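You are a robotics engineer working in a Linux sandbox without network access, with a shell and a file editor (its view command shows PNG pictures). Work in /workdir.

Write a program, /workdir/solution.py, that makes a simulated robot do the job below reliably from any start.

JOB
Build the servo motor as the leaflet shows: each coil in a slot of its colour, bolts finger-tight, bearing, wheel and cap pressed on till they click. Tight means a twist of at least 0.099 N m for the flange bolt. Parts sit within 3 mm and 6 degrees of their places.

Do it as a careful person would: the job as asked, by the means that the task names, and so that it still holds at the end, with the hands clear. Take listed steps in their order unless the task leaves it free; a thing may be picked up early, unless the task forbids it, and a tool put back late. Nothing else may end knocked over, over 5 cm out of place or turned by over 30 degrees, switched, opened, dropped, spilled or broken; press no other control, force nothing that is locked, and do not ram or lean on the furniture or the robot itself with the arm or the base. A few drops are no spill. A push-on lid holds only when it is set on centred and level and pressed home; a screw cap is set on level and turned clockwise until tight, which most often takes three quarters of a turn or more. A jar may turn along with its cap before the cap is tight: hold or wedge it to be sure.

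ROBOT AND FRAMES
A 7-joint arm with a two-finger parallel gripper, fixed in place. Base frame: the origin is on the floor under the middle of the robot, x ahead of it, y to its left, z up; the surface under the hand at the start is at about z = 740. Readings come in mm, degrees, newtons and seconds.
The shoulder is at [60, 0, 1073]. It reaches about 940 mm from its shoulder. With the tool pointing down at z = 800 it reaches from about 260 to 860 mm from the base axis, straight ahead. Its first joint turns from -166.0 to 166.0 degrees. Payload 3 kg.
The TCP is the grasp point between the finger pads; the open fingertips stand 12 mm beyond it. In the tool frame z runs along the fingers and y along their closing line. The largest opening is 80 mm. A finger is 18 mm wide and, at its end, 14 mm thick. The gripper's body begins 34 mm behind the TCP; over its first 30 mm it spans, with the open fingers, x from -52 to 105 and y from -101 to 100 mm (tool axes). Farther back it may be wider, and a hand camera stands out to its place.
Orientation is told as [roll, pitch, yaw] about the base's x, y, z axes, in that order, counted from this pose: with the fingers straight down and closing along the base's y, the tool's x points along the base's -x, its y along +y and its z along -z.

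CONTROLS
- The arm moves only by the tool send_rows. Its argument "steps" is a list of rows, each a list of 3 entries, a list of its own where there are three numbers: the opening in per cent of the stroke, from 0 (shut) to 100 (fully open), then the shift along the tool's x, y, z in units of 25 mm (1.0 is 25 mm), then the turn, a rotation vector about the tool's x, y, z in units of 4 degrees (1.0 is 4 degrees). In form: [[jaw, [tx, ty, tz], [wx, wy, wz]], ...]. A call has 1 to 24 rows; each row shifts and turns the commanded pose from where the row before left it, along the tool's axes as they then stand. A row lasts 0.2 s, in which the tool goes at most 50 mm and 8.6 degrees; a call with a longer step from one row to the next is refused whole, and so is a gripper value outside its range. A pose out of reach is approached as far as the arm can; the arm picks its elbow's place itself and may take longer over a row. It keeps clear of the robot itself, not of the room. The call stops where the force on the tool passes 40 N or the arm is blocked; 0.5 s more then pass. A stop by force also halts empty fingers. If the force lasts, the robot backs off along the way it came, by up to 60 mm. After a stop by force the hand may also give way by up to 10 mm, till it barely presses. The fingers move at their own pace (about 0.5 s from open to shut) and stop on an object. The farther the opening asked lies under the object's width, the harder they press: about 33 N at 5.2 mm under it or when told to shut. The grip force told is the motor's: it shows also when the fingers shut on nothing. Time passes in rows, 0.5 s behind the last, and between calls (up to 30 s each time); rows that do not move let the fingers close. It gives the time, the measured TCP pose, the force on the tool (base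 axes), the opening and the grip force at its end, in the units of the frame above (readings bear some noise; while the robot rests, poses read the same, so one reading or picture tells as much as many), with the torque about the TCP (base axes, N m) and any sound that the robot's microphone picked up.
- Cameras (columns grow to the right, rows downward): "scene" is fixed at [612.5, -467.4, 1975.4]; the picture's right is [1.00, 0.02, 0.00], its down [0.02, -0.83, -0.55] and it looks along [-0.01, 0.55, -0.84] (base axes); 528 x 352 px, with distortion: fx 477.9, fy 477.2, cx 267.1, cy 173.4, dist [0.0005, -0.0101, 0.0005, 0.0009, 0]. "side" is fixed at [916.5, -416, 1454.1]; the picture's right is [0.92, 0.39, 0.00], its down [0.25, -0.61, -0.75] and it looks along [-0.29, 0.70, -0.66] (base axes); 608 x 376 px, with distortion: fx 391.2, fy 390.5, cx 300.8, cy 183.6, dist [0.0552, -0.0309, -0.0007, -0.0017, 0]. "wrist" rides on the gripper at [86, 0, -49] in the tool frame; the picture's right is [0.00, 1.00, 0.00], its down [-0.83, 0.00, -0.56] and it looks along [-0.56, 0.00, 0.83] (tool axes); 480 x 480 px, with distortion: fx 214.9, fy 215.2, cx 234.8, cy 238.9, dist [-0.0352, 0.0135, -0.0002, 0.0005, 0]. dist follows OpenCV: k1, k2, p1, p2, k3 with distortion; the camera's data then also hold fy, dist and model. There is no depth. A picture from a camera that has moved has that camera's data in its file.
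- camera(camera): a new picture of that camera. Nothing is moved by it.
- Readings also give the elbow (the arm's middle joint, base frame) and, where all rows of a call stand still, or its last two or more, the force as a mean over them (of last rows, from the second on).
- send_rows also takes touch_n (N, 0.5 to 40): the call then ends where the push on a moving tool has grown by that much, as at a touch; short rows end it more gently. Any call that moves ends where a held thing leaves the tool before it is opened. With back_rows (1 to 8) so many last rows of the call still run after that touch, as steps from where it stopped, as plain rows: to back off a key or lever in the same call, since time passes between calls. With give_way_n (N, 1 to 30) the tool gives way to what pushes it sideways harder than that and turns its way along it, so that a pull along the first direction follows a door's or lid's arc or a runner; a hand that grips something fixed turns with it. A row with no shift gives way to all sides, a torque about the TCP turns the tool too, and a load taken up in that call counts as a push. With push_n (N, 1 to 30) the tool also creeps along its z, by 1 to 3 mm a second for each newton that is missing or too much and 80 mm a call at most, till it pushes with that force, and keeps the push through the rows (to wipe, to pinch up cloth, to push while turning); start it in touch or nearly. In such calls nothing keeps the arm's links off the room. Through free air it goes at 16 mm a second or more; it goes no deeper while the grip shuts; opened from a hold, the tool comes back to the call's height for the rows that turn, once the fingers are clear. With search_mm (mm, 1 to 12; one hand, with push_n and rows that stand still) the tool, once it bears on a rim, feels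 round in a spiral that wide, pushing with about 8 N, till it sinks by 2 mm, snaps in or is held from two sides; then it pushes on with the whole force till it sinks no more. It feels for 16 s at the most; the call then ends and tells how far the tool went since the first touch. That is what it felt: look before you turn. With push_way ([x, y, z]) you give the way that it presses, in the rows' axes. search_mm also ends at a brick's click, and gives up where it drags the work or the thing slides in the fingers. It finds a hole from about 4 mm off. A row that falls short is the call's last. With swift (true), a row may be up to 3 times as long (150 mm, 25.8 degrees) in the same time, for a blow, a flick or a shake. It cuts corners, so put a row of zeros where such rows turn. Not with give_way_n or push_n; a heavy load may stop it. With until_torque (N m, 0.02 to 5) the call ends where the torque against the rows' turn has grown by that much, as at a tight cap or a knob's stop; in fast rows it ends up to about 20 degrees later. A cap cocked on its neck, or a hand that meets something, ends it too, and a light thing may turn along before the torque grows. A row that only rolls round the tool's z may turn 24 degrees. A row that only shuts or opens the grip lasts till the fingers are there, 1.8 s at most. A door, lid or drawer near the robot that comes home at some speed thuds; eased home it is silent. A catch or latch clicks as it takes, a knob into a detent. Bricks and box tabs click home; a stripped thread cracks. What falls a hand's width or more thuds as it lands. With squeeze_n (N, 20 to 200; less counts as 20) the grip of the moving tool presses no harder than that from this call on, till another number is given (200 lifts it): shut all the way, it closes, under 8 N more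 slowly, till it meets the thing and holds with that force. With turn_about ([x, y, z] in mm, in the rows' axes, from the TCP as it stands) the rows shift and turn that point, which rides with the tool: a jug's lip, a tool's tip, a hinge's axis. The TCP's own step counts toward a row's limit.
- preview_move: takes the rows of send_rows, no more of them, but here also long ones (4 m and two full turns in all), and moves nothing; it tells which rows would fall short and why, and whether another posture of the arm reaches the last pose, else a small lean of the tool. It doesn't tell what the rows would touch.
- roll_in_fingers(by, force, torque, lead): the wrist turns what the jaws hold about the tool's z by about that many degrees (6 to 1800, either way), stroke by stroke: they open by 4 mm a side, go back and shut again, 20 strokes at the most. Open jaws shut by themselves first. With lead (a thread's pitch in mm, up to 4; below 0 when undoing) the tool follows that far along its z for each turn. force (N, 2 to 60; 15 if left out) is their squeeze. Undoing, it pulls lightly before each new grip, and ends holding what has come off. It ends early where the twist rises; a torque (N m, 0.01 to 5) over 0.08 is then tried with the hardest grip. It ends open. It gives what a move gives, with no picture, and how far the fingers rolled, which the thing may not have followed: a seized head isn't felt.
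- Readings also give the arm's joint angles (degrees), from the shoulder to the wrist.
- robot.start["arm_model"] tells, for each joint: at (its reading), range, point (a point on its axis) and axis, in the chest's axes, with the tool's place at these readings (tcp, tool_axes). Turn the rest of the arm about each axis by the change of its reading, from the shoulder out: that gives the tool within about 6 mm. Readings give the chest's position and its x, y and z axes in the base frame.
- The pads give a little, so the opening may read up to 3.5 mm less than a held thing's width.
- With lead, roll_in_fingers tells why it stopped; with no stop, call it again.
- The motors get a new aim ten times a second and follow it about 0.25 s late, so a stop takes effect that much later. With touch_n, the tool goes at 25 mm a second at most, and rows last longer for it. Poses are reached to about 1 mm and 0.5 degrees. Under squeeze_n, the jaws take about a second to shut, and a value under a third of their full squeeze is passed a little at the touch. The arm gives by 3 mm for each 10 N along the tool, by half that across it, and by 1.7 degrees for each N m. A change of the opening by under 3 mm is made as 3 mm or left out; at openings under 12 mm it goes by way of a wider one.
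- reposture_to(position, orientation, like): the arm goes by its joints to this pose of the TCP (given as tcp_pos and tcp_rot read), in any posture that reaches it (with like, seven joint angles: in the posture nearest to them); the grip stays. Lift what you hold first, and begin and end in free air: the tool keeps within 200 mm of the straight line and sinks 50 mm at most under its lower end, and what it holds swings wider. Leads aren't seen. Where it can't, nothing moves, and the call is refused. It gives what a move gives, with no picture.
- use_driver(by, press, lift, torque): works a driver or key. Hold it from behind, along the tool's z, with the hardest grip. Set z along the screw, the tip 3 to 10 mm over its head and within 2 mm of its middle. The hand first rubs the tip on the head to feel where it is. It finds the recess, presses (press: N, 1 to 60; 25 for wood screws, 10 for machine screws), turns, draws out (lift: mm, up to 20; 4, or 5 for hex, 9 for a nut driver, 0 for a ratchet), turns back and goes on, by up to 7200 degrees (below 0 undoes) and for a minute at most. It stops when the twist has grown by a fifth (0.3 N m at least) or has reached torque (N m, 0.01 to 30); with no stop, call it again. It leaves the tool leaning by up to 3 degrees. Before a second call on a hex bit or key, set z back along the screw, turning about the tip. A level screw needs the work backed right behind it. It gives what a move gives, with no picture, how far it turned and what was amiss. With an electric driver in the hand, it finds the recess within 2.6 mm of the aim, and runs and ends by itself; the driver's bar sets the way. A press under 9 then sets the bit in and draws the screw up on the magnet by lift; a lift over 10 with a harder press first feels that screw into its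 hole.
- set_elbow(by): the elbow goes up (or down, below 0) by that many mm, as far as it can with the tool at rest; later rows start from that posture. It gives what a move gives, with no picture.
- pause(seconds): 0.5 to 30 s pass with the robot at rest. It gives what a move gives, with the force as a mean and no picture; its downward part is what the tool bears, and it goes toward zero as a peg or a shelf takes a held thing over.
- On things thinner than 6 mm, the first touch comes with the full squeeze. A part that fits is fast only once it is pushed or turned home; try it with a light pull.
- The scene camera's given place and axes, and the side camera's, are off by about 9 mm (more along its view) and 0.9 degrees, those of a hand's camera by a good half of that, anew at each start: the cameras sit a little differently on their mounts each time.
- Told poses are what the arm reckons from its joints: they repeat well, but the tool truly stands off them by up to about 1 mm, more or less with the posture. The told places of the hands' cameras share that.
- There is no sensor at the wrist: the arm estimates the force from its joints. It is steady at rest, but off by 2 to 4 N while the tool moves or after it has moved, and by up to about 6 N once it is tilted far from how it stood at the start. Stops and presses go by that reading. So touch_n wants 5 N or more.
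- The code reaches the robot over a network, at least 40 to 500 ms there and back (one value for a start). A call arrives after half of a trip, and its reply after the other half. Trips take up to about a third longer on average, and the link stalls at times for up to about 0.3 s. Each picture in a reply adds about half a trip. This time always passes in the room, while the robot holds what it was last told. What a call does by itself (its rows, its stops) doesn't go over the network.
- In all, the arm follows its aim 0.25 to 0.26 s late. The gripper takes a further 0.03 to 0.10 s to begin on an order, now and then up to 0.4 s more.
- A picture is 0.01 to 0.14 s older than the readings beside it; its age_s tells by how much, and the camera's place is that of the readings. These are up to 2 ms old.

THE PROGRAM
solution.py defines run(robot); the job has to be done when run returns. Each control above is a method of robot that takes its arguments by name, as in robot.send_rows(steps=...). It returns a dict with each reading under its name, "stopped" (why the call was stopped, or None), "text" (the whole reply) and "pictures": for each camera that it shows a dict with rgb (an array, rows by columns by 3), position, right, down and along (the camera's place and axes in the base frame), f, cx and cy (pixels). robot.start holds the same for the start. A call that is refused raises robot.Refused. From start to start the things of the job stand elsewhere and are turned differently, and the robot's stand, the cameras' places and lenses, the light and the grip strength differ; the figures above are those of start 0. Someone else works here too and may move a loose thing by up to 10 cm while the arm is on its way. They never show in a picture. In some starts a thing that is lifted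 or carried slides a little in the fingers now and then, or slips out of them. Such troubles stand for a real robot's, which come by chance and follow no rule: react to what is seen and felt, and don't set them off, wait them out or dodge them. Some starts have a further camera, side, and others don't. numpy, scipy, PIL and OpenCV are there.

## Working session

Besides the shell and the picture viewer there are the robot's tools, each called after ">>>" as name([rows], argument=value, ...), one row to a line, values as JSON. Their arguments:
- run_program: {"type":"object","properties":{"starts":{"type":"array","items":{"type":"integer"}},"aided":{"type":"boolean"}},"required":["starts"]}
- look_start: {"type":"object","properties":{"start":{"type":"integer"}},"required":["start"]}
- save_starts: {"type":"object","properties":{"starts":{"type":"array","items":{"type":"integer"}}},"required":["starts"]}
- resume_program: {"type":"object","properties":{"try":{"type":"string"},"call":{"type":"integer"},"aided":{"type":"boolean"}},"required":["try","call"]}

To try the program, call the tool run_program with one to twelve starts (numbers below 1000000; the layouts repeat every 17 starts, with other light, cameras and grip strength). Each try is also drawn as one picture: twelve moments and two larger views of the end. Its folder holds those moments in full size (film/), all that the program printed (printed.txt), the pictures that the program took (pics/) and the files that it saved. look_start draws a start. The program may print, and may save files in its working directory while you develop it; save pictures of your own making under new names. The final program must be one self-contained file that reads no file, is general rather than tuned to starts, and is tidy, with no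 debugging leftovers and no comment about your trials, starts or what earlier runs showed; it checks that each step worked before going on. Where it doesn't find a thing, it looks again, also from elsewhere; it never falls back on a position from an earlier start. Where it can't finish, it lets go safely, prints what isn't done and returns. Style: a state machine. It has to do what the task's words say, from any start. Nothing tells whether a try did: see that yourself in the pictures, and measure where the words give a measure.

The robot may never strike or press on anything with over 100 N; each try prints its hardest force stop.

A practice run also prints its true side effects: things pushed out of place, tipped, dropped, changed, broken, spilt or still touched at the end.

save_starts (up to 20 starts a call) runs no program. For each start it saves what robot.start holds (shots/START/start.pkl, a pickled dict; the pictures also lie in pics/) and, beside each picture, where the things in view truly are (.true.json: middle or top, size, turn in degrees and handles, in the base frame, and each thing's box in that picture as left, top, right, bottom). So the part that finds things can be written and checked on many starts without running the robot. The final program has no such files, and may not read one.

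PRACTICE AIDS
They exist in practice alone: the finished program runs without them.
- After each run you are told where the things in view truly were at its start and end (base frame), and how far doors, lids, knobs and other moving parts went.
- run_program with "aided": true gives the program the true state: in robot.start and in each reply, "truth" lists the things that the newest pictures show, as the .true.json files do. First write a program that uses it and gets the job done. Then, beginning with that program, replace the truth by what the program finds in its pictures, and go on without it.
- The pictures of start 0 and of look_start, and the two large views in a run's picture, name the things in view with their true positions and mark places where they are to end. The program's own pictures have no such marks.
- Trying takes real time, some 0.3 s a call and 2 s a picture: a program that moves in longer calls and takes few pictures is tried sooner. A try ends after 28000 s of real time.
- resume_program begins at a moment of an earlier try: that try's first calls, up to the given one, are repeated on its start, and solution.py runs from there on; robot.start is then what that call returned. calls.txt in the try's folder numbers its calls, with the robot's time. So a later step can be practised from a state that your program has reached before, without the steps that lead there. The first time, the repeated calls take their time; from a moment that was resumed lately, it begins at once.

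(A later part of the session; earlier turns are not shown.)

```bash
cd /workdir; ls; wc -l src/*.py
```

```text
a.py
ba.py
ba2.py
build.sh
callno.py
cp.py
dev.py
e.py
e1.py
e2.py
e3.py
e4.py
e5.py
e6.py
e7.py
e8.py
ed.py
exp.py
fake.py
fx.py
fx2.py
grips.py
lg.sh
lib.py
log.txt
lv.sh
meas.py
mk.py
od.py
par.sh
pics
pl.py
pl2.py
q.py
rk.py
runs
sh.py
shots
slips.py
sm.sh
solution.py
src
st.py
st0.py
start0
states.pkl
t.py
t2.py
v
why.py
xlib.py
   109 src/a_base.py
    65 src/b_kin.py
   221 src/c_solids.py
    53 src/d_hand.py
    45 src/d_models.py
   101 src/e_view.py
    74 src/f_calib.py
   135 src/g_fit.py
   127 src/h_search.py
   237 src/i_world.py
    81 src/j_grips.py
   234 src/k_plan.py
    84 src/l_arm.py
   599 src/m_job.py
   101 src/z_dev.py
  2266 total
```

```bash
cd /workdir; cat src/i_world.py
```

```text
# ---------------------------------------------------------------------------------------------------------- the bench

def directions(count):
    """Directions spread evenly over all ways."""
    level = spread(-1, 1, 2 / count)
    return heading(137.508 * np.arange(len(level))) * np.sqrt(1 - level ** 2)[:, None] + level[:, None] * Z


def frozen(rows):
    return tuple(tuple(float(v) for v in row) for row in unit(np.array(rows, float)))


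STANDING = frozen([Z])
ANYHOW = frozen(directions(110))
LEANING = frozen([(np.sin(a), 0, np.cos(a)) for a in np.radians(np.arange(15, 166, 15))])
RESTS = {HOUSING: [STANDING], TRAY: [STANDING], RACK: [STANDING], POST: [STANDING], STAND: [STANDING],
         LEAFLET: [frozen([Y])], REAR: [STANDING], RING: [STANDING, LEANING[:3]], BEARING: [STANDING, LEANING[:6]],
         WHEEL: [STANDING, LEANING[:6]], CAP: [frozen([Z, X]), LEANING[:5]],
         ROTOR: [frozen([Z, X, (1, 0, 0.41), (1, 0, -0.36)])],
         BOLT: [frozen([(1, 0, 0.08), -Z]), frozen([(1, 0, -0.3), (1, 0, 0.4)])],
         **{coil: [frozen([Z, X, -X, (0.35, 1, 0), (0.35, -1, 0)]), ANYHOW] for coil in COILS.values()}}
"""For each model, which of its directions may point up: first as it rests by itself, then as it may lean."""
FIXTURES = {HOUSING: 1, LEAFLET: 1, TRAY: 1, RACK: 1, STAND: 1, POST: 4}
AROUND_BOLT = np.concatenate([grid([0], [-13, 13], spread(0, 44, 8)), grid([0], [-17, 17], [52]), grid([0], [0], [-9, 68])])
BEFORE_LEAFLET = grid([-12], [0], spread(0, 420, 10))
"""Where bare mat shows beside a bolt and the leaflet, but not beside what only looks like them."""
PLAUSIBLE = 0.25
RANGE, REACH = 1080.0, 980.0


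def overlap(thing, others):
    """The share of a thing that lies within any of the others or under the bench's top."""
    points = carry(thing.pose, thing.model.points - 1.5 * thing.model.normals)
    return np.any([other.distance(points, 1.0) < 0 for other in others] + [points[:, 2] < TABLE - 3], 0).mean()


class Bench:
    """What stands where."""

    def __init__(self, base):
        self.base, self.fixed, self.loose, self.fitted = base, [], [], []
        self.outline, self.bare, self.mistakes = None, None, []

    def the(self, model):
        return next((thing for thing in self.things() if thing.model is model), None)

    def things(self, *but):
        return [thing for thing in self.fixed + self.fitted + self.loose if thing not in but]

    def margin(self, points):
        """How far points are inside the bench's edge."""
        return -self.outline.distance(points * [1, 1, 0])

    @staticmethod
    def ground(places, things):
        """The places, set on top of whichever of the things stands there."""
        eye = places.mean(0) + 1e5 * Z
        rays, out = unit(places * [1, 1, 0] + TABLE * Z - eye), places * [1, 1, 0] + TABLE * Z
        for thing in things:
            out[:, 2] = np.maximum(out[:, 2], eye[2] + rays[:, 2] * thing.cast(eye, rays))
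        return out

    def trace_outline(self, views):
        stack = Stack(views, [], shift(self.base), (2 * RANGE, 2 * RANGE))
        patches, _ = ndimage.label(ndimage.binary_opening(stack.level(0)[..., MAT] > 128, np.ones((5, 5))))
        patch = patches == 1 + np.bincount(patches.ravel())[1:].argmax()
        self.bare = stack.places((ndimage.distance_transform_edt(patch) * CELL > 40)
                                 & (np.indices(patch.shape) % 8 == 0).all(0))
        mat = stack.places(patch)
        mat = mat[length(mat - self.base) < RANGE, :2].astype(np.float32)
        self.outline = Prism(cv2.approxPolyDP(cv2.convexHull(mat), 4, True)[:, 0], -1e4, 1e4, MAT)

    def stack(self, views, around):
        """The views laid over each other above the whole bench, or else around a place and from its level up."""
        if around is not None:
            return Stack(views, self.things(), shift(around), (440, 440))
        middle, sides, angle = cv2.minAreaRect(self.outline.corners[:, :2].astype(np.float32))
        return Stack(views, self.things(), shift(*middle, TABLE) @ turn(Z, angle), np.add(sides, 80))

    def supports(self, *but):
        return self.things(self.the(LEAFLET), *but)

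    def seeds(self, stack, model):
        """Places on the bench over which the model's middle might be."""
        loose = np.max([stack.level(k)[..., LOOSE] for k in (1, 4) + (27,) * (model is ROTOR)], 0) > 110
        colour = next((c for c in COLOUR_NAMES if c in model.colours), None)
        if colour is not None:
            loose = np.max([stack.level(k)[..., colour] for k in (2, 6, 11, 15, 18)], 0) > 100
        within = 24 if colour is not None else 30 if model is RING else 6
        places = stack.places(cv2.distanceTransform(np.uint8(~loose), cv2.DIST_L2, 3) * CELL < within)
        places = places[::2 if model.radius > 100 else 1]
        places = places[self.margin(places) > (-150 if model is LEAFLET else 0)]
        places = places[length(places - self.base) < (RANGE + 150 if model is LEAFLET else REACH)]
        places = places[gaps(places + 10 * Z, [thing for thing in self.fixed if thing.model is LEAFLET], 9.0) > 3]
        places = self.ground(places, self.supports(*self.loose)) if len(places) else places
        return places[abs(places[:, 2] - stack.frame[2, 3] - 7.5) < 8.5]

    def is_borne(self, thing):
        """Whether a thing has something under it."""
        points = carry(thing.pose, thing.model.shell[::3])
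        return (points - self.ground(points, self.supports(thing)))[:, 2].min() < 5

    def candidates(self, stack, views, model, count):
        """Poses of the model that the stack suggests, on the mat or on something, fitted to the views and rated."""
        seeds, others, out = self.seeds(stack, model), self.things(), []
        raised = seeds[:, 2] > stack.frame[2, 3] + 1
        grounds = [seeds[~raised]] + [seeds[raised]] * (model not in FIXTURES or model is POST)
        for (tier, ups), some in itertools.product(enumerate(RESTS[model]), grounds):
            found = stack.search(model, ups, some[::3 if ups is ANYHOW else 1]) if len(some) else []
            for thing in itertools.islice((thing for thing in found if overlap(thing, others) < 0.3), count):
                seen = best_views(thing, views, others)
                doubt = (3, 3, 2, 10, 10, 10) if tier else (3, 3, 0.01 if model in FIXTURES else 1, 0.01, 0.01, 10)
                grope(thing, seen[:4], others, doubt)
                fit(thing, seen, others, doubt)
                thing.score = (rate(thing, seen, others) or 0) * (0.93 if tier else 1)
                if model is LEAFLET:
                    thing.score *= ramp(stack.share(MAT, carry(thing.pose, BEFORE_LEAFLET)), 0.2, 0.7)
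                if model is BOLT and thing.score > 0.6 * PLAUSIBLE:
                    thing.score += 0.15 * stack.share(MAT, carry(levelled(thing), AROUND_BOLT)) ** 2
                    thing.score -= 0.7 * max(rate(Thing(model, thing.pose @ shift(along * Z)), seen, others) or 0
                                             for along in (-60, 60))
                thing.score -= 0.1 * sum(model is other.model and length(thing.middle - other.middle) < 15
                                         for other in self.mistakes)
                out += [thing] * int(model in FIXTURES or self.is_borne(thing))
        return sorted(out, key=lambda thing: -thing.score)

    def find(self, stack, views, model, wanted):
        """Adds up to so many things of a model to the bench, and tells how many."""
        found = 0
        for thing in self.candidates(stack, views, model, 4 + 2 * wanted):
            if found < wanted and thing.score > 0.9 * PLAUSIBLE and overlap(thing, self.things()) < 0.12:
                found += 1
                (self.fixed if model in FIXTURES else self.loose).append(thing)
                if model not in FIXTURES and model is not BOLT:
                    self.confirm(thing, best_views(thing, views, self.things(thing)))
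        return found

    def find_fixtures(self, views):
        """Begins afresh, with the things that stay where they are."""
        self.fixed, self.loose = [], []
        self.trace_outline(views)
        stack = self.stack(views, None)
        for model, count in FIXTURES.items():
            self.find(stack, views, model, count)

    def rested(self, thing, eye):
        """The nearest pose in which a thing would rest by itself, on the same line of sight."""
        at, ground = levelled(thing), self.ground(thing.middle[None], self.supports(*self.loose))[0, 2]
        up = max(RESTS[thing.model][0], key=lambda up: at[2, :3] @ up)
        level = shift(thing.middle) @ upright(at[:3, :3] @ up) @ shift(-thing.middle) @ at
        drop, sight = carry(level, thing.model.shell)[:, 2].min() - ground, unit(eye - thing.middle)
        return shift(-drop * sight / max(sight[2], 0.5)) @ level

    def leans(self, thing):
        move, spin = difference(levelled(thing), self.rested(thing, thing.middle + Z))
        return length(spin) > 3 or abs(move[2]) > 3

    def confirm(self, thing, views):
        """Fits a loose thing to new views, at rest and freely, and tells how well they bear it out.

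        It is not likely to reach into other things, nor to lean where there is nothing to lean on.
        """
        others, model = self.things(thing), thing.model

        def trial(start, doubt, worth):
            out = Thing(model, start)
            grope(out, views, others, doubt)
            fit(out, views, others, doubt)
            out.score, points = rate(out, views, others), carry(out.pose, model.shell)
            room = gaps(points, others, 9.0).min()
            worth *= 1 - 0.5 * ramp(-min(room, points[:, 2].min() - TABLE), 1.5, 4.5)
            return worth * (out.score or 0) * (0.7 if room > 6 and self.leans(out) else 1), out

        def best():
            return max(trials, key=lambda pair: pair[0])[1]

        def turned(start, axis, angle):
            return start @ shift(model.middle) @ turn(axis, angle) @ shift(-model.middle)

        if not views:
            return None
        flips = [] if thing.tilt < 8 or model in (RING, BEARING, WHEEL) else [X, Y, Z] if model.period else [X]
        starts = [thing.pose] + [turned(thing.pose, axis, 180) for axis in flips]
        trials = [trial(start, (3, 3, 3, 7, 7, 8), 0.96 if i else 1.0) for i, start in enumerate(starts)]
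        trials += [trial(self.rested(guess, views[-1].eye), (4, 4, 0.1, 0.1, 0.1, 8), 1.15) for guess in (thing, best())]
        if self.leans(best()) or (best().score or 0) < 1.5 * PLAUSIBLE:
            trials += [trial(turned(start, way, 14), (4, 4, 4, 9, 9, 12), 0.95) for start in starts for way in (X, Y, -X, -Y)]
            trials += [trial(self.rested(best(), views[-1].eye), (4, 4, 0.1, 0.1, 0.1, 8), 1.15)]
        if (best().score or 0) > 0.8 * PLAUSIBLE:
            thing.pose, thing.score = best().pose, best().score
        return best().score

    def take_stock(self, views, wanted, around=None):
        """Strikes the loose things that the views do not bear out, and looks in them for all that are missing."""
        for thing in list(self.loose):
            close = [view for view in best_views(thing, views, self.things(thing), 4)
                     if length(view.eye - thing.middle) < 420]
            if len(close) > 1 and (self.confirm(thing, close) or 1) < 0.7 * PLAUSIBLE:
                self.loose.remove(thing)
        for group in ([REAR, CAP, RING, ROTOR, *COILS.values()], [BEARING, WHEEL, BOLT]):
            found = True
            while found:
                missing = wanted - Counter(thing.model for thing in self.loose)
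                models = [model for model in group if missing[model]]
                stack = self.stack(views, around) if models else None
                found = sum(self.find(stack, views, model, missing[model]) for model in models)

    def openness(self, places, thing, leeway):
        """How good places on the bench are for a thing: with room all round, and within a leeway of easy reach."""
        low, high = (gaps(places + level * Z, self.things(thing), 110.0) for level in (2, 45))
        off = abs(length(places - self.base) - 530)
        return np.min([low, high, self.margin(places)], 0) + 0.4 * high - 0.15 * off - np.maximum(off - leeway, 0)

    def free_spots(self, thing, count=3):
        """Open places of bare mat, not far from a thing."""
        worth, spots = self.openness(self.bare, thing, 110) - 0.04 * length(self.bare - thing.middle), []
        for _ in range(count):
            spots.append(self.bare[worth.argmax()])
            worth[length(self.bare - spots[-1]) < 70] = -np.inf
        return np.array(spots)


def read_slots(housing, views, others):
    """The directions of the nine slots in the housing's axes, and their colours, from the marks on its rim."""
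    angles = np.arange(360)
    points = carry(housing.pose, 56 * heading(angles) + 91.3 * Z)
    total, weight = np.zeros((360, 3)), np.full((360, 1), 1e-12)
    for view in views:
        pixels, depth = view.project(points)
        worth = (view.sees(points, [housing, *others]) / depth ** 3)[:, None]
        total, weight = total + worth * sample(view.features()[0], pixels)[:, :3], weight + worth
    marks = ndimage.uniform_filter1d(total / weight, 13, 0, mode='wrap')
    slots = max((angles[phase::40] for phase in range(0, 40, 10)), key=lambda slots: marks[slots].max(1).sum())
    _, shares = linear_sum_assignment(np.repeat(marks[slots], 3, 1), maximize=True)
    return list(zip(slots, shares // 3))
```

```bash
cd /workdir; cat src/m_job.py | sed -n 1,330p
```

```text
# ------------------------------------------------------------------------------------------------------------ the job

Step = namedtuple('Step', 'model level entry push clicks')
"""A part's foot is at 'level' over the bench when it is home, and clear of the motor at 'entry'."""
STEPS = ([Step(COILS[colour], 52, 116, 10, False) for colour in (RED, YELLOW, BLUE) for _ in range(3)]
         + [Step(RING, 108, 117, 8, False), Step(ROTOR, 16, 125, 10, False), Step(BEARING, 126, 160, 30, True),
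            Step(REAR, 91.5, 160, 12, False)] + [Step(BOLT, 91, 133, 8, False)] * 4
         + [Step(WHEEL, 148, 161, 26, True), Step(CAP, 128.5, 160, 28, True)])
SLOT_RADIUS, MOTOR_LEVELS = 37.7, (126, 108, 48)
BOLT_TORQUES, BOLT_LEAD, BOLT_HOME = (0.2, 0.2, 0.2, 0.2, 0.14, 0.14), 1.25, 82.5
PATIENCE, AWKWARD = 16, 21.0
SET_DOWN = {BOLT: [[(1, 0, 0.08), (-1, 0, 0.08)]], ROTOR: [[X, -X]], CAP: [[Z], [X, -X]],
            **{coil: [[Z], [X, (0.33, 1, 0), (0.33, -1, 0)], [(-0.3, 1, 0), (-0.3, -1, 0)], [-X]]
               for coil in COILS.values()}}
"""Which directions of a part are best brought to point up when it is put down, and which will do after that."""
Target = namedtuple('Target', 'goals extras entry push home')
"""Poses to bring a part to, their costs, the level that it is lowered from, the push, and whether it is home there."""


class Trouble(Exception):
    """A move has not gone as planned."""


class Job:
    """The state machine. Each state is a method that gives the next one."""

    def __init__(self, robot):
        self.start, self.arm, self.planner = robot.start, Arm(robot), Planner(Kinematics(robot.start))
        self.bench = Bench(self.planner.kinematics.shoulder * [1, 1, 0] + TABLE * Z)
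        self.steps, self.slots, self.loose_bolts = list(STEPS), [], []
        self.part = self.hold = self.plan = self.target = self.clue = self.stroke = None
        self.views, self.sight, self.seated = [], np.zeros(3), False
        self.attempts = self.rounds = self.mishaps = self.sweeps = 0
        self.failures, self.misses = Counter(), Counter()

    def run(self):
        state = self.survey
        while state:
            try:
                state = state()
            except (Trouble, self.arm.robot.Refused):
                self.mishaps += 1
                state = self.recover if self.mishaps < 4 * PATIENCE else self.report

    # Moving and looking

    def others(self):
        return self.bench.things(self.part)

    def obstacles(self):
        return self.bench.things() if self.hold is None else self.others()

    def watch_load(self):
        if self.hold is not None:
            self.part.pose = self.arm.pose @ self.hold
            if self.arm.opening <= self.plan.grip.width - 5:
                raise Trouble

    def travel(self, stop):
        arm = self.arm
        load = np.zeros((0, 3)) if self.hold is None else carry(self.hold, self.part.model.shell[::12])
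        for _ in range(4):
            postures, poses = self.planner.route(arm.joints, arm.pose, stop, arm.opening, load, self.obstacles())
            arm.follow(poses[1:])
            self.watch_load()
            if 'force' in arm.stopped:
                raise Trouble
            move, spin = difference(poses, arm.pose)
            planned = postures[np.argmin(length(move) + 6 * length(spin))]
            if abs(arm.joints - planned).max() > (25 if arm.is_at(stop.pose, 8) else 8):
                self.change_posture(planned)
            if arm.is_at(stop.pose, 8):
                return
        self.planner.dead_ends.append(stop.joints)
        raise Trouble

    def change_posture(self, joints):
        """Brings the arm into another posture by small steps; high up, where that swings the hand about."""
        arm, forward = self.arm, self.planner.kinematics.forward
        swing = length(forward(np.linspace(arm.joints, joints, 9))[0][:, :3, 3] - arm.pose[:3, 3]).max()
        if swing > 45 and arm.pose[2, 3] < TABLE + 280:
            joints = self.planner.raised(joints, TABLE + 300 - arm.pose[2, 3])
            arm.move(shift(forward(joints[None])[0][0, :3, 3] - arm.pose[:3, 3]) @ arm.pose)
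        here = arm.pose
        for like in np.linspace(arm.joints, joints, int(abs(arm.joints - joints).max() / 33) + 2)[1:]:
            arm.reposture(here, like)
            self.watch_load()
            if 'force' in arm.stopped:
                raise Trouble

    def beside(self, stop, tool):
        """The stop at another pose of the tool, near a known one."""
        return stop._replace(pose=tool, joints=self.planner.kinematics.solve(tool[None], stop.joints, False)[0][0])

    def look_at(self, points, things, distance, count=1, eyes=()):
        """New views of the points from different sides."""
        views = []
        for _ in range(count):
            stop = self.planner.viewpoint(points, self.bench.things(), things, self.arm.joints, distance,
                                          [*eyes, *(view.eye for view in views)])
            if stop:
                self.arm.jaw = 100.0
                self.travel(stop)
                views.append(self.arm.look())
        return views

    def look_at_thing(self, thing, count=1, eyes=()):
        points = carry(thing.pose, thing.model.shell[::len(thing.model.shell) // 30])
        return self.look_at(points, self.bench.things(thing), 125 + thing.model.radius, count, eyes)

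    def look_around(self, place):
        points = place * [1, 1, 0] + 100 * heading(spread(0, 360, 30)) + (TABLE + 10) * Z
        return self.look_at(points, self.bench.things(), 260, 4)

    def look_at_motor(self, count):
        housing = self.bench.the(HOUSING)
        return self.look_at(carry(housing.pose, 56 * heading(spread(0, 360, 20)) + 96 * Z), [housing], 200, count)

    def look_for(self, model, clue, widely=False):
        """Looks for missing parts around a clue, all over the bench, or both; and for those of a model on the motor."""
        bench, motor, widely = self.bench, self.bench.the(HOUSING).pose[:3, 3], widely or clue is None
        clue = None if clue is None else clue * [1, 1, 0] + TABLE * Z
        views = ([] if clue is None else self.look_around(clue)) + (self.sweep() if widely else [])
        bench.take_stock(views, self.wanted(), None if widely else clue)
        views = []
        for level in MOTOR_LEVELS * int(widely or length(clue - motor) < 130):
            if self.missing(model):
                views = views or self.look_at_motor(4)
                bench.find(bench.stack(views, motor + level * Z), views, model, 1)
        if widely and self.missing(model):
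            bench.mistakes.clear()

    def sweep(self):
        """Views of the whole bench: outward in one arc, and straight down in a wider one."""
        scene, angles = View(self.start['pictures']['scene']), np.arange(-70, 111, 5.0)
        places = self.bench.base + heading(angles)[:, None] * np.arange(300, 900, 20.0)[:, None]
        mat = angles[(sample(classify(scene.rgb), scene.project(places)[0])[..., MAT] > 128).mean(1) > 0.25]
        low, high = np.array([mat.min(), mat.max()]) + (0, 9, -9)[self.sweeps % 3]
        self.sweeps += 1
        inner = turn(Z, spread(low, high, 28)[::-1]) @ shift(390, 0, 275) @ DOWN
        outer = turn(Z, spread(low, high, 19)) @ shift(690, 0, 300) @ pose(np.c_[-Y, -X, -Z]) @ inverse(CAMERA_MOUNT)
        poses, views = shift(self.bench.base) @ np.concatenate([inner, outer]), []
        self.arm.jaw = 100.0
        for tool, cost, joints in zip(poses, *self.planner.appraise(poses, 80, self.bench.things(), 10.0, False)):
            if np.isfinite(cost):
                with contextlib.suppress(Trouble):
                    self.travel(Stop(tool, joints, 80, cost))
                views.append(self.arm.look())
        return views

    def measure_in_hand(self, view):
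        """Finds how the part sits in the fingers, about as expected or slid, and tells how well the view shows that."""
        model, axes, others, expected = self.part.model, self.arm.pose[:3, :3], self.others(), self.arm.pose @ self.hold
        steady, slid = Thing(model, expected), Thing(model, expected)
        fit(steady, [view], others, (1, 0.3, 1, 1, 1.5, 1), axes=axes)
        doubt = ((4, 0.4, 4, 1, 3, 1) if model is BOLT else (6, 2.5, 6, 5, 12, 3) if model in COILS.values()
                 else (6, 0.4, 6, 1.5, 12, 1.5))
        grope(slid, [view], others, doubt, axes, rounds=7)
        fit(slid, [view], others, doubt, axes=axes, prior=aligned(model, expected, slid.pose))
        steady.score, slid.score = (rate(trial, [view], others) or 0 for trial in (steady, slid))
        best = slid if slid.score > (1.1 + 0.025 * length(slid.middle - steady.middle)) * steady.score + 0.05 else steady
        self.part.pose = aligned(model, best.pose, expected)
        self.hold = inverse(self.arm.pose) @ self.part.pose
        return best.score

    # Where parts go

    def seats(self):
        """The free places in the motor for the part of this step."""
        step, housing = self.steps[0], self.bench.the(HOUSING).pose
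        if step.model is BOLT:
            holes = self.bench.the(REAR).pose @ shift(LUG_PLACES)
            seats = shift(holes[:, :3, 3] * [1, 1, 0] + (TABLE + step.level) * Z)
        elif step.model in COILS.values():
            angles = np.array([angle for angle, colour in self.slots if COILS[colour] is step.model], float)
            seats = housing @ turn(Z, angles) @ shift(SLOT_RADIUS, 0, step.level)
        else:
            seats = housing[None] @ shift(step.level * Z)
        taken = [thing.pose[:2, 3] for thing in self.bench.fitted if thing.model is step.model]
        return np.array([seat for seat in seats if all(length(seat[:2, 3] - place) > 12 for place in taken)])

    def home(self):
        """Where the hand takes the part of this step. A bolt is let go when it is well into its hole."""
        step = self.steps[0]
        short = np.array([17.0, 21, 24, 27]) if step.model is BOLT else np.zeros(1)
        goals = (self.seats()[:, None] @ turns_of(step.model)).reshape(-1, 4, 4)
        return Target((shift(short[:, None] * Z)[:, None] @ goals).reshape(-1, 4, 4),
                      np.repeat(0.25 * (short - short[0]), len(goals)), TABLE + step.entry, step.push, True)

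    def resting_places(self):
        """Where the part may be put down to be gripped anew, the most useful first."""
        model, stand = self.part.model, self.bench.the(STAND)
        spots = shift(self.bench.free_spots(self.part))[:, None] @ turn(Z, np.arange(0, 360, 30))
        if model is ROTOR and stand and (self.part.tilt > 8 or self.hold is not None):
            yield Target(stand.pose @ shift(6 * Z) @ turns_of(model), 0, TABLE + 43, 8, False)
        for group in SET_DOWN.get(model, [[Z]]):
            goals = (spots[:, :, None] @ np.array([resting(model, up) for up in group])).reshape(-1, 4, 4)
            outward = (goals[:, :3, 2] * unit((goals[:, :3, 3] - self.bench.base) * [1, 1, 0])).sum(1)
            yield Target(goals, 8 * (outward - outward.min()), None, 0, False)

    # States

    def survey(self):
        """Looks over the bench and finds the motor, and what stands tall around it."""
        if self.sweeps == 3:
            return self.finish
        self.views = self.sweep()
        self.arm.mount = Calibration(self.views).mount
        self.bench.find_fixtures(self.views)
        self.bench.take_stock(self.views, Counter([ROTOR]))
        return self.study if self.bench.the(HOUSING) else self.survey

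    def study(self):
        """Looks at the motor from all round, learns from it how the camera sits, and finds its slots and the parts."""
        bench, housing = self.bench, self.bench.the(HOUSING)
        close = self.look_at_motor(5)
        views = self.views + close
        calibration = Calibration(views)
        bench.find_fixtures(views)
        housing = bench.the(HOUSING)
        if housing is None or len(close) < 3:
            return self.survey
        housing.pose = shift(housing.pose[:3, 3]) @ turn(Z, bearing_of(housing.pose[:3, 0]))
        grope(housing, close, bench.things(housing), (4, 4, 2, 0.01, 0.01, 3), rounds=7)
        fit(housing, close, bench.things(housing), (4, 4, 2, 0.01, 0.01, 3))
        calibration.anchor(housing, close, bench.things(housing))
        self.arm.mount = calibration.mount
        for thing in bench.things(housing):
            fit(thing, best_views(thing, views, bench.things(thing)), bench.things(thing), (3, 3, 0.01, 0.01, 0.01, 2))
        self.slots = read_slots(housing, close, bench.things(housing))
        bench.take_stock(views, self.wanted())
        return self.choose

    def wanted(self):
        return Counter(step.model for step in self.steps)

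    def missing(self, model):
        return self.wanted()[model] > sum(thing.model is model for thing in self.bench.loose)

    def is_shaded(self, bolt):
        """Whether a bolt that is hard to get at is best moved now, before the motor has grown in the arm's way."""
        bench, others = self.bench, self.bench.things(bolt)
        staying = [thing for thing in others if thing in bench.fixed or thing.model in (BOLT, WHEEL, CAP)]
        bolt = Thing(BOLT, bench.rested(bolt, bolt.middle + Z))
        later = self.planner.effort(bolt, [Thing(MOTOR, bench.the(HOUSING).pose), *staying])
        return later > 0.7 * AWKWARD and self.planner.effort(bolt, others) <= later + 2

    def choose(self):
        """Takes up the next step of the leaflet, with the handiest of its parts."""
        self.part = self.hold = None
        self.attempts, self.rounds = self.attempts + 1, self.rounds + 1
        if self.attempts > PATIENCE or self.rounds > 8 * PATIENCE:
            return self.finish
        if self.loose_bolts and not self.wanted()[BOLT]:
            return self.tighten
        if not self.steps:
            return self.finish
        model, loose = self.steps[0].model, self.bench.loose
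        early = model is RING and self.attempts < PATIENCE / 2
        parts = [thing for thing in loose
                 if early and thing.model is BOLT and not self.failures[thing] and self.is_shaded(thing)]
        parts = parts or [thing for thing in loose if thing.model is model]
        if not parts:
            return self.search
        self.part = min(parts, key=lambda thing: 500 * self.failures[thing] - 500 * thing.score
                        + length(thing.middle - self.bench.base))
        return self.inspect

    def search(self):
        """Looks for missing parts: around where one was last seen, and every so often all over the bench."""
        clue, self.clue = self.clue, None
        self.look_for(self.steps[0].model, clue, self.attempts % 3 == 0)
        return self.choose

    def dismiss(self):
        """Notes that what was taken for a part may well be something else."""
        self.bench.mistakes.append(self.part)
        return self.lose

    def lose(self):
        """Notes that the part is not where it was thought to be."""
        self.bench.loose.remove(self.part)
        self.clue, self.part, self.hold = self.part.middle, None, None
        return self.search

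    def inspect(self):
        """Takes a close look at the part."""
        self.views = self.look_at_thing(self.part, 1 if self.part.tilt < 8 else 2)
        if (self.bench.confirm(self.part, self.views) or 0) < 0.8 * PLAUSIBLE:
            return self.dismiss
        return self.prepare

    def prepare(self):
        """Plans to take the part to the motor, or else to where it can be gripped better, or to clear its way."""
        part, others, wanted = self.part, self.others(), self.part.model is self.steps[0].model
        unsure = part.model is BOLT and self.bench.leans(part) and self.attempts < PATIENCE / 2
        self.plan = None
        for target in [self.home()] * int(wanted and not unsure) + list(self.resting_places()):
            plan = self.planner.plan(part, *target[:2], others, target.home)
            if plan and (not self.plan or plan.cost - plan.place.cost + 8 < self.plan.cost - self.plan.place.cost):
                self.plan, self.target = plan, target
            if plan and (not target.home or plan.pick.cost < 0.7 * AWKWARD):
                break
        awkward = not self.plan or (max(self.plan.pick.cost + 6 * self.misses[part.model], self.plan.grip.cost - 5) > AWKWARD
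                                    and self.attempts % 3)
        if awkward and part.middle[2] < TABLE + 29.5:
            self.stroke = self.planner.rake(part, self.bench, -20 if self.failures[part] and not self.plan else 10)
            if self.stroke:
                return self.rake
        if self.plan:
            return self.approach
        self.failures[part] += 1
        neighbours = [thing for thing in self.bench.loose if thing.model is not part.model
                      and length(thing.middle - part.middle) < thing.model.radius + 100]
        if self.failures[part] % 3 == 0:
            return self.dismiss
        if wanted and neighbours and self.failures[part] > 1:
            self.part = min(neighbours, key=lambda thing: length(thing.middle - part.middle) + 99 * self.failures[thing])
            return self.inspect
        return self.choose

    def rake(self):
        """Draws a part that is hemmed in into the open with the shut fingers."""
        arm, (stop, way) = self.arm, self.stroke
        arm.open_to(0)
        self.travel(self.beside(stop, stop.pose @ shift(0, 0, -STAND_OFF)))
        if arm.creep(stop.pose) or arm.is_at(stop.pose, 2.5):
            arm.follow(line(arm.pose, shift(way) @ stop.pose, 5.0), touch_n=14.0)
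```

```bash
cd /workdir; cat src/m_job.py | sed -n 330,600p
```

```text
            arm.follow(line(arm.pose, shift(way) @ stop.pose, 5.0), touch_n=14.0)
            arm.move(shift(-3 * unit(way)) @ arm.pose)
        arm.move(arm.pose @ shift(0, 0, -STAND_OFF), 15.0)
        return self.lose

    def approach(self):
        """Brings the open hand before the part, and makes sure that the part is still there."""
        part, pick, expected = self.part, self.plan.pick, self.part.pose
        self.arm.jaw = max(pick.opening, 50) / 0.8
        self.travel(self.beside(pick, pick.pose @ shift(0, 0, -STAND_OFF)))
        view = self.arm.look()
        self.views.append(view)
        self.bench.confirm(part, self.views)
        score = rate(part, [view], self.others())
        if score is not None and score < 0.6 * PLAUSIBLE:
            return self.lose
        tool = aligned(part.model, part.pose, expected) @ inverse(expected) @ pick.pose
        move, spin = difference(pick.pose, tool)
        if max(length(move), length(spin) / 2) > 3:
            return self.prepare if len(self.views) < 5 else self.choose
        self.plan = self.plan._replace(pick=pick._replace(pose=tool))
        return self.grasp

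    def grasp(self):
        """Closes in on the part, shuts the fingers on it and lifts it."""
        arm, part, pick, grip = self.arm, self.part, self.plan.pick, self.plan.grip
        arm.open_to(pick.opening)
        arm.clicked = self.seated = False
        self.planner.uses[round(grip.width)] += 1
        if any(arm.creep(pick.pose) or arm.is_at(pick.pose, 2.5) for _ in range(2)):
            arm.open_to(0)
        if abs(arm.opening - grip.width) > 4.7:
            self.misses[part.model] += 1
            empty = arm.opening < 2
            arm.open_to(pick.opening)
            arm.move(pick.pose @ shift(0, 0, -STAND_OFF), 15.0)
            return self.dismiss if empty else self.lose
        self.plan = self.plan._replace(grip=grip._replace(width=max(grip.width, arm.opening)))
        self.hold = squared(aligned(part.model, inverse(arm.pose) @ part.pose, inverse(grip.pose)), grip)
        self.watch_load()
        aside = self.planner.way_out(arm.pose, arm.opening, part, self.others())
        if aside.any():
            arm.creep(shift(aside + 4 * Z) @ arm.pose)
        arm.move(shift(60 * Z) @ arm.pose, 15.0)
        self.watch_load()
        return self.carry if self.measure_in_hand(arm.look()) > 0.6 * PLAUSIBLE else self.put_back

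    def aim(self):
        """Chooses the best goal for the part as it now sits in the fingers, and tells whether there is one."""
        grip = self.plan.grip._replace(pose=inverse(self.hold))
        goal, place = self.planner.places(grip, *self.target[:2], self.others(), self.arm.joints)
        if np.isfinite(place.cost):
            self.plan = self.plan._replace(goal=goal, place=place)
        return np.isfinite(place.cost)

    def above(self, height):
        """The tool's pose that holds the part so much higher than where it is to be lowered from."""
        goal = self.plan.goal
        return shift((height + (self.target.entry - goal[2, 3] if self.target.entry else 12)) * Z) @ self.plan.place.pose

    def carry(self):
        """Takes the part to just over its goal, and checks there how it sits in the fingers."""
        for looks in range(4):
            if not self.aim() and self.target.home:
                return self.put_back
            if looks and self.arm.is_at(self.above(22), 5):
                break
            self.travel(self.beside(self.plan.place, self.above(22)))
            view = self.arm.look()
            self.measure_in_hand(view)
            self.sight = self.sighting(view)
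        return self.insert

    def sighting(self, view):
        """How far from where it was reckoned the hand's camera now sees that which takes the part."""
        guide = self.bench.the({BEARING: ROTOR, REAR: ROTOR, BOLT: REAR, WHEEL: REAR, CAP: REAR}.get(self.part.model,
                                                                                                    HOUSING))
        if not self.target.home or guide is None:
            return np.zeros(3)
        seen = Thing(guide.model, guide.pose)
        fit(seen, [view], self.bench.things(guide), (0.5, 0.5, 0.3, 0.01, 0.01, 0.1))
        return (seen.middle - guide.middle) * [1, 1, 0]

    def put_back(self):
        """Finds a place to put the part down, as it cannot go on with this grip; if need be, the one it came from."""
        self.failures[self.part] += 1
        for self.target in self.resting_places():
            if self.aim():
                return self.carry
        origin = self.plan.pick._replace(opening=self.plan.grip.width + 6)
        self.plan = self.plan._replace(goal=origin.pose @ self.hold, place=origin)
        self.target = Target(self.plan.goal[None], 0, None, 0, False)
        return self.carry

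    def insert(self):
        """Lowers the part by feel, and presses it home."""
        arm, target, model = self.arm, self.target, self.part.model
        entry, place = shift(self.sight) @ self.above(0), shift(self.sight) @ self.plan.place.pose
        if target.home and model in (BEARING, REAR):
            tip = carry(self.bench.the(ROTOR).pose, ROTOR.height * Z[None])[0]
            entry = shift((tip - self.plan.goal[:3, 3]) * [1, 1, 0]) @ entry
        arm.move(shift(6 * Z) @ entry, 15.0)
        arm.move(entry)
        rest, tries = arm.force, self.failures[self.part]
        clicks, within = target.home and self.steps[0].clicks, 4.0 if model is BOLT else 2.0

        def short():
            self.watch_load()
            return arm.pose[2, 3] - place[2, 3]

        arm.creep(shift((-2.5 if target.push else -8) * Z) @ place, 7.0)
        if clicks:
            arm.press(target.push, (3, 5)[tries % 2] if short() > 4 and (tries or model is WHEEL) else None)
        for search in (None, 3, 5):
            if target.push and not clicks and short() > within - 0.6:
                arm.press(target.push, search)
        self.seated = (short() < within and length((arm.pose - place)[:2, 3]) < 7) or (clicks and arm.clicked)
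        arm.unload(rest)
        if self.seated or not target.push:
            return self.release
        self.failures[self.part] += 1
        arm.move(shift((entry[2, 3] + 22 - arm.pose[2, 3]) * Z) @ arm.pose, 12.0)
        self.watch_load()
        return self.carry if self.failures[self.part] % 4 and target.home else self.put_back

    def release(self):
        """Lets go of the part and draws back."""
        arm = self.arm
        self.watch_load()
        arm.open_to(self.plan.place.opening)
        self.hold = None
        if self.part.model is BOLT:
            arm.open_to(24)
        arm.move(arm.pose @ shift(0, 0, -25), 10.0)
        arm.jaw = max(arm.jaw, 70.0)
        arm.move(arm.pose @ shift(0, 0, 25 - STAND_OFF))
        return self.check if self.target.home else self.choose

    def check(self):
        """Makes sure that the part sits in its place: it is seen there, or it was felt there and is nowhere else."""
        part, others, clicks = self.part, self.others(), self.steps[0].clicks
        seat = min(self.seats(), key=lambda seat: length(seat[:3, 3] - part.pose[:3, 3]))
        seat, self.views = aligned(part.model, seat, part.pose), [self.arm.look()]
        part.pose = seat
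        for more in (part.model in (ROTOR, BEARING, REAR, BOLT) or not self.seated, 2):
            self.views += self.look_at_thing(part, more, [view.eye for view in self.views])
            part.pose, doubt = seat, (1, 1, 1, 1.5, 1.5, 1.5)
            grope(part, self.views, others, doubt)
            fit(part, self.views, others, doubt, prior=aligned(part.model, seat, part.pose))
            move, spin = difference(aligned(part.model, seat, part.pose), part.pose)
            part.score = rate(part, self.views, others) or 0
            seen = part.score > 1.3 * PLAUSIBLE and length(move) < 4 and length(spin) < 6
            if seen:
                break
        if not seen or part.model not in (ROTOR, REAR):
            part.pose = seat
        if not seen and not (clicks and self.arm.clicked):
            self.bench.loose.remove(part)
            self.bench.fitted.append(part)
            try:
                self.look_for(part.model, part.middle)
            finally:
                self.bench.fitted.remove(part)
            if not self.seated or not self.missing(part.model):
                return self.choose
            self.bench.loose.append(part)
        return self.push_home if clicks and not self.arm.clicked else self.accept

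    def push_home(self):
        """Presses with the fingertips on a part that has not clicked while it was held."""
        arm, part = self.arm, self.part
        grip = Grip(shift(0, 0, part.model.height + FINGERTIP) @ DOWN, 14, 0, True)
        _, stop = self.planner.places(grip, part.pose @ turns_of(part.model), 0, self.others(), arm.joints)
        arm.jaw = 15 / 0.8
        self.travel(self.beside(stop, shift(40 * Z) @ stop.pose))
        arm.creep(shift(-3 * Z) @ stop.pose)
        arm.press(30)
        if not arm.clicked:
            arm.move(shift(-2 * Z) @ arm.pose)
        home = arm.clicked or abs(arm.pose[2, 3] - stop.pose[2, 3]) < 2
        arm.move(shift(55 * Z) @ arm.pose, 15.0)
        return self.accept if home else self.choose

    def accept(self):
        """Ticks off the step."""
        bench, part = self.bench, self.part
        bench.loose.remove(part)
        bench.fitted.append(part)
        if part.model in (BEARING, REAR):
            bench.the(ROTOR).pose = self.straightened(bench.the(ROTOR), self.views)
        self.loose_bolts += [part] * (part.model is BOLT)
        self.steps.pop(0)
        self.attempts = self.misses[part.model] = 0
        self.planner.uses.clear()
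        return self.choose

    def straightened(self, rotor, views):
        """The pose of the rotor once something has been pressed onto it."""
        seen = Thing(ROTOR, rotor.pose)
        grope(seen, views, self.bench.things(rotor), (1, 1, 0.3, 1, 1, 0.1))
        fit(seen, views, self.bench.things(rotor), (1, 1, 0.3, 1, 1, 0.1))
        return seen.pose

    def tighten(self):
        """Turns a bolt in with the fingers till it is down and tight."""
        arm, bolt = self.arm, self.loose_bolts[0]
        goals = shift(bolt.pose[:3, 3]) @ turns_of(BOLT)
        _, stop = self.planner.places(HEAD_GRIP, goals, 0, self.bench.things(bolt), arm.joints)
        arm.jaw = 26 / 0.8
        self.travel(self.beside(stop, shift(40 * Z) @ stop.pose))
        arm.creep(stop.pose)
        arm.open_to(0)
        there, tight, rolled = abs(arm.opening - HEAD_GRIP.width) < 5, False, 0.0
        thread = bolt.pose[2, 3] - TABLE - BOLT_HOME
        for torque in BOLT_TORQUES * int(there):
            rolled += arm.roll(1800, torque, BOLT_LEAD)
            depth = min(rolled / 360 * BOLT_LEAD, thread)
            tight = 'twist' in arm.stopped and (depth > thread - 3 or torque < BOLT_TORQUES[0])
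            if tight:
                break
            arm.creep(pose(arm.pose[:3, :3], stop.pose[:3, 3] - depth * Z))
        arm.open_to(26)
        arm.move(shift(45 * Z) @ arm.pose, 15.0)
        self.loose_bolts.pop(0)
        if not there:
            self.bench.fitted.remove(bolt)
            self.steps.insert(0, next(step for step in STEPS if step.model is BOLT))
            return self.choose
        bolt.pose = shift(*bolt.pose[:2, 3], TABLE + BOLT_HOME)
        self.loose_bolts += [bolt] * (not tight)
        self.attempts = 0 if tight else self.attempts + 2
        return self.choose

    def recover(self):
        """Gets clear after a mishap. A part that is still held is put down, and any other is looked for again."""
        arm, carried = self.arm, self.hold is not None
        held = carried and arm.opening > self.plan.grip.width - 5
        self.attempts += 1
        if held and self.attempts > PATIENCE:
            arm.creep(shift((TABLE - arm.pose[2, 3]) * Z) @ arm.pose)
            held = False
        if not held:
            self.hold = None
            arm.open_to(max(arm.opening + 12, 30))
        arm.move(shift(40 * Z) @ arm.pose, 15.0)
        if held:
            return self.put_back
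        if not self.slots:
            return self.survey
        if carried and self.target.home and length((self.part.pose - self.plan.goal)[:2, 3]) < 12:
            return self.check
        if carried:
            back = (self.plan.pick.pose - self.part.pose)[:3, 3]
            self.part.pose = shift(min(length(back), 150) * unit(back)) @ self.part.pose
        return self.lose if self.part in self.bench.loose else self.choose

    def finish(self):
        """Takes the hand out of the way."""
        self.arm.move(shift(60 * Z) @ self.arm.pose)
        return self.report

    def report(self):
        """Tells what is left to do."""
        left = [f'{count} x {model.name}' for model, count in self.wanted().items()]
        left += [f'tightening {len(self.loose_bolts)} x bolt'] * bool(self.loose_bolts)
        print('Not done: ' + ', '.join(left) if left else 'The motor is built.')


def run(robot):
    Job(robot).run()
```

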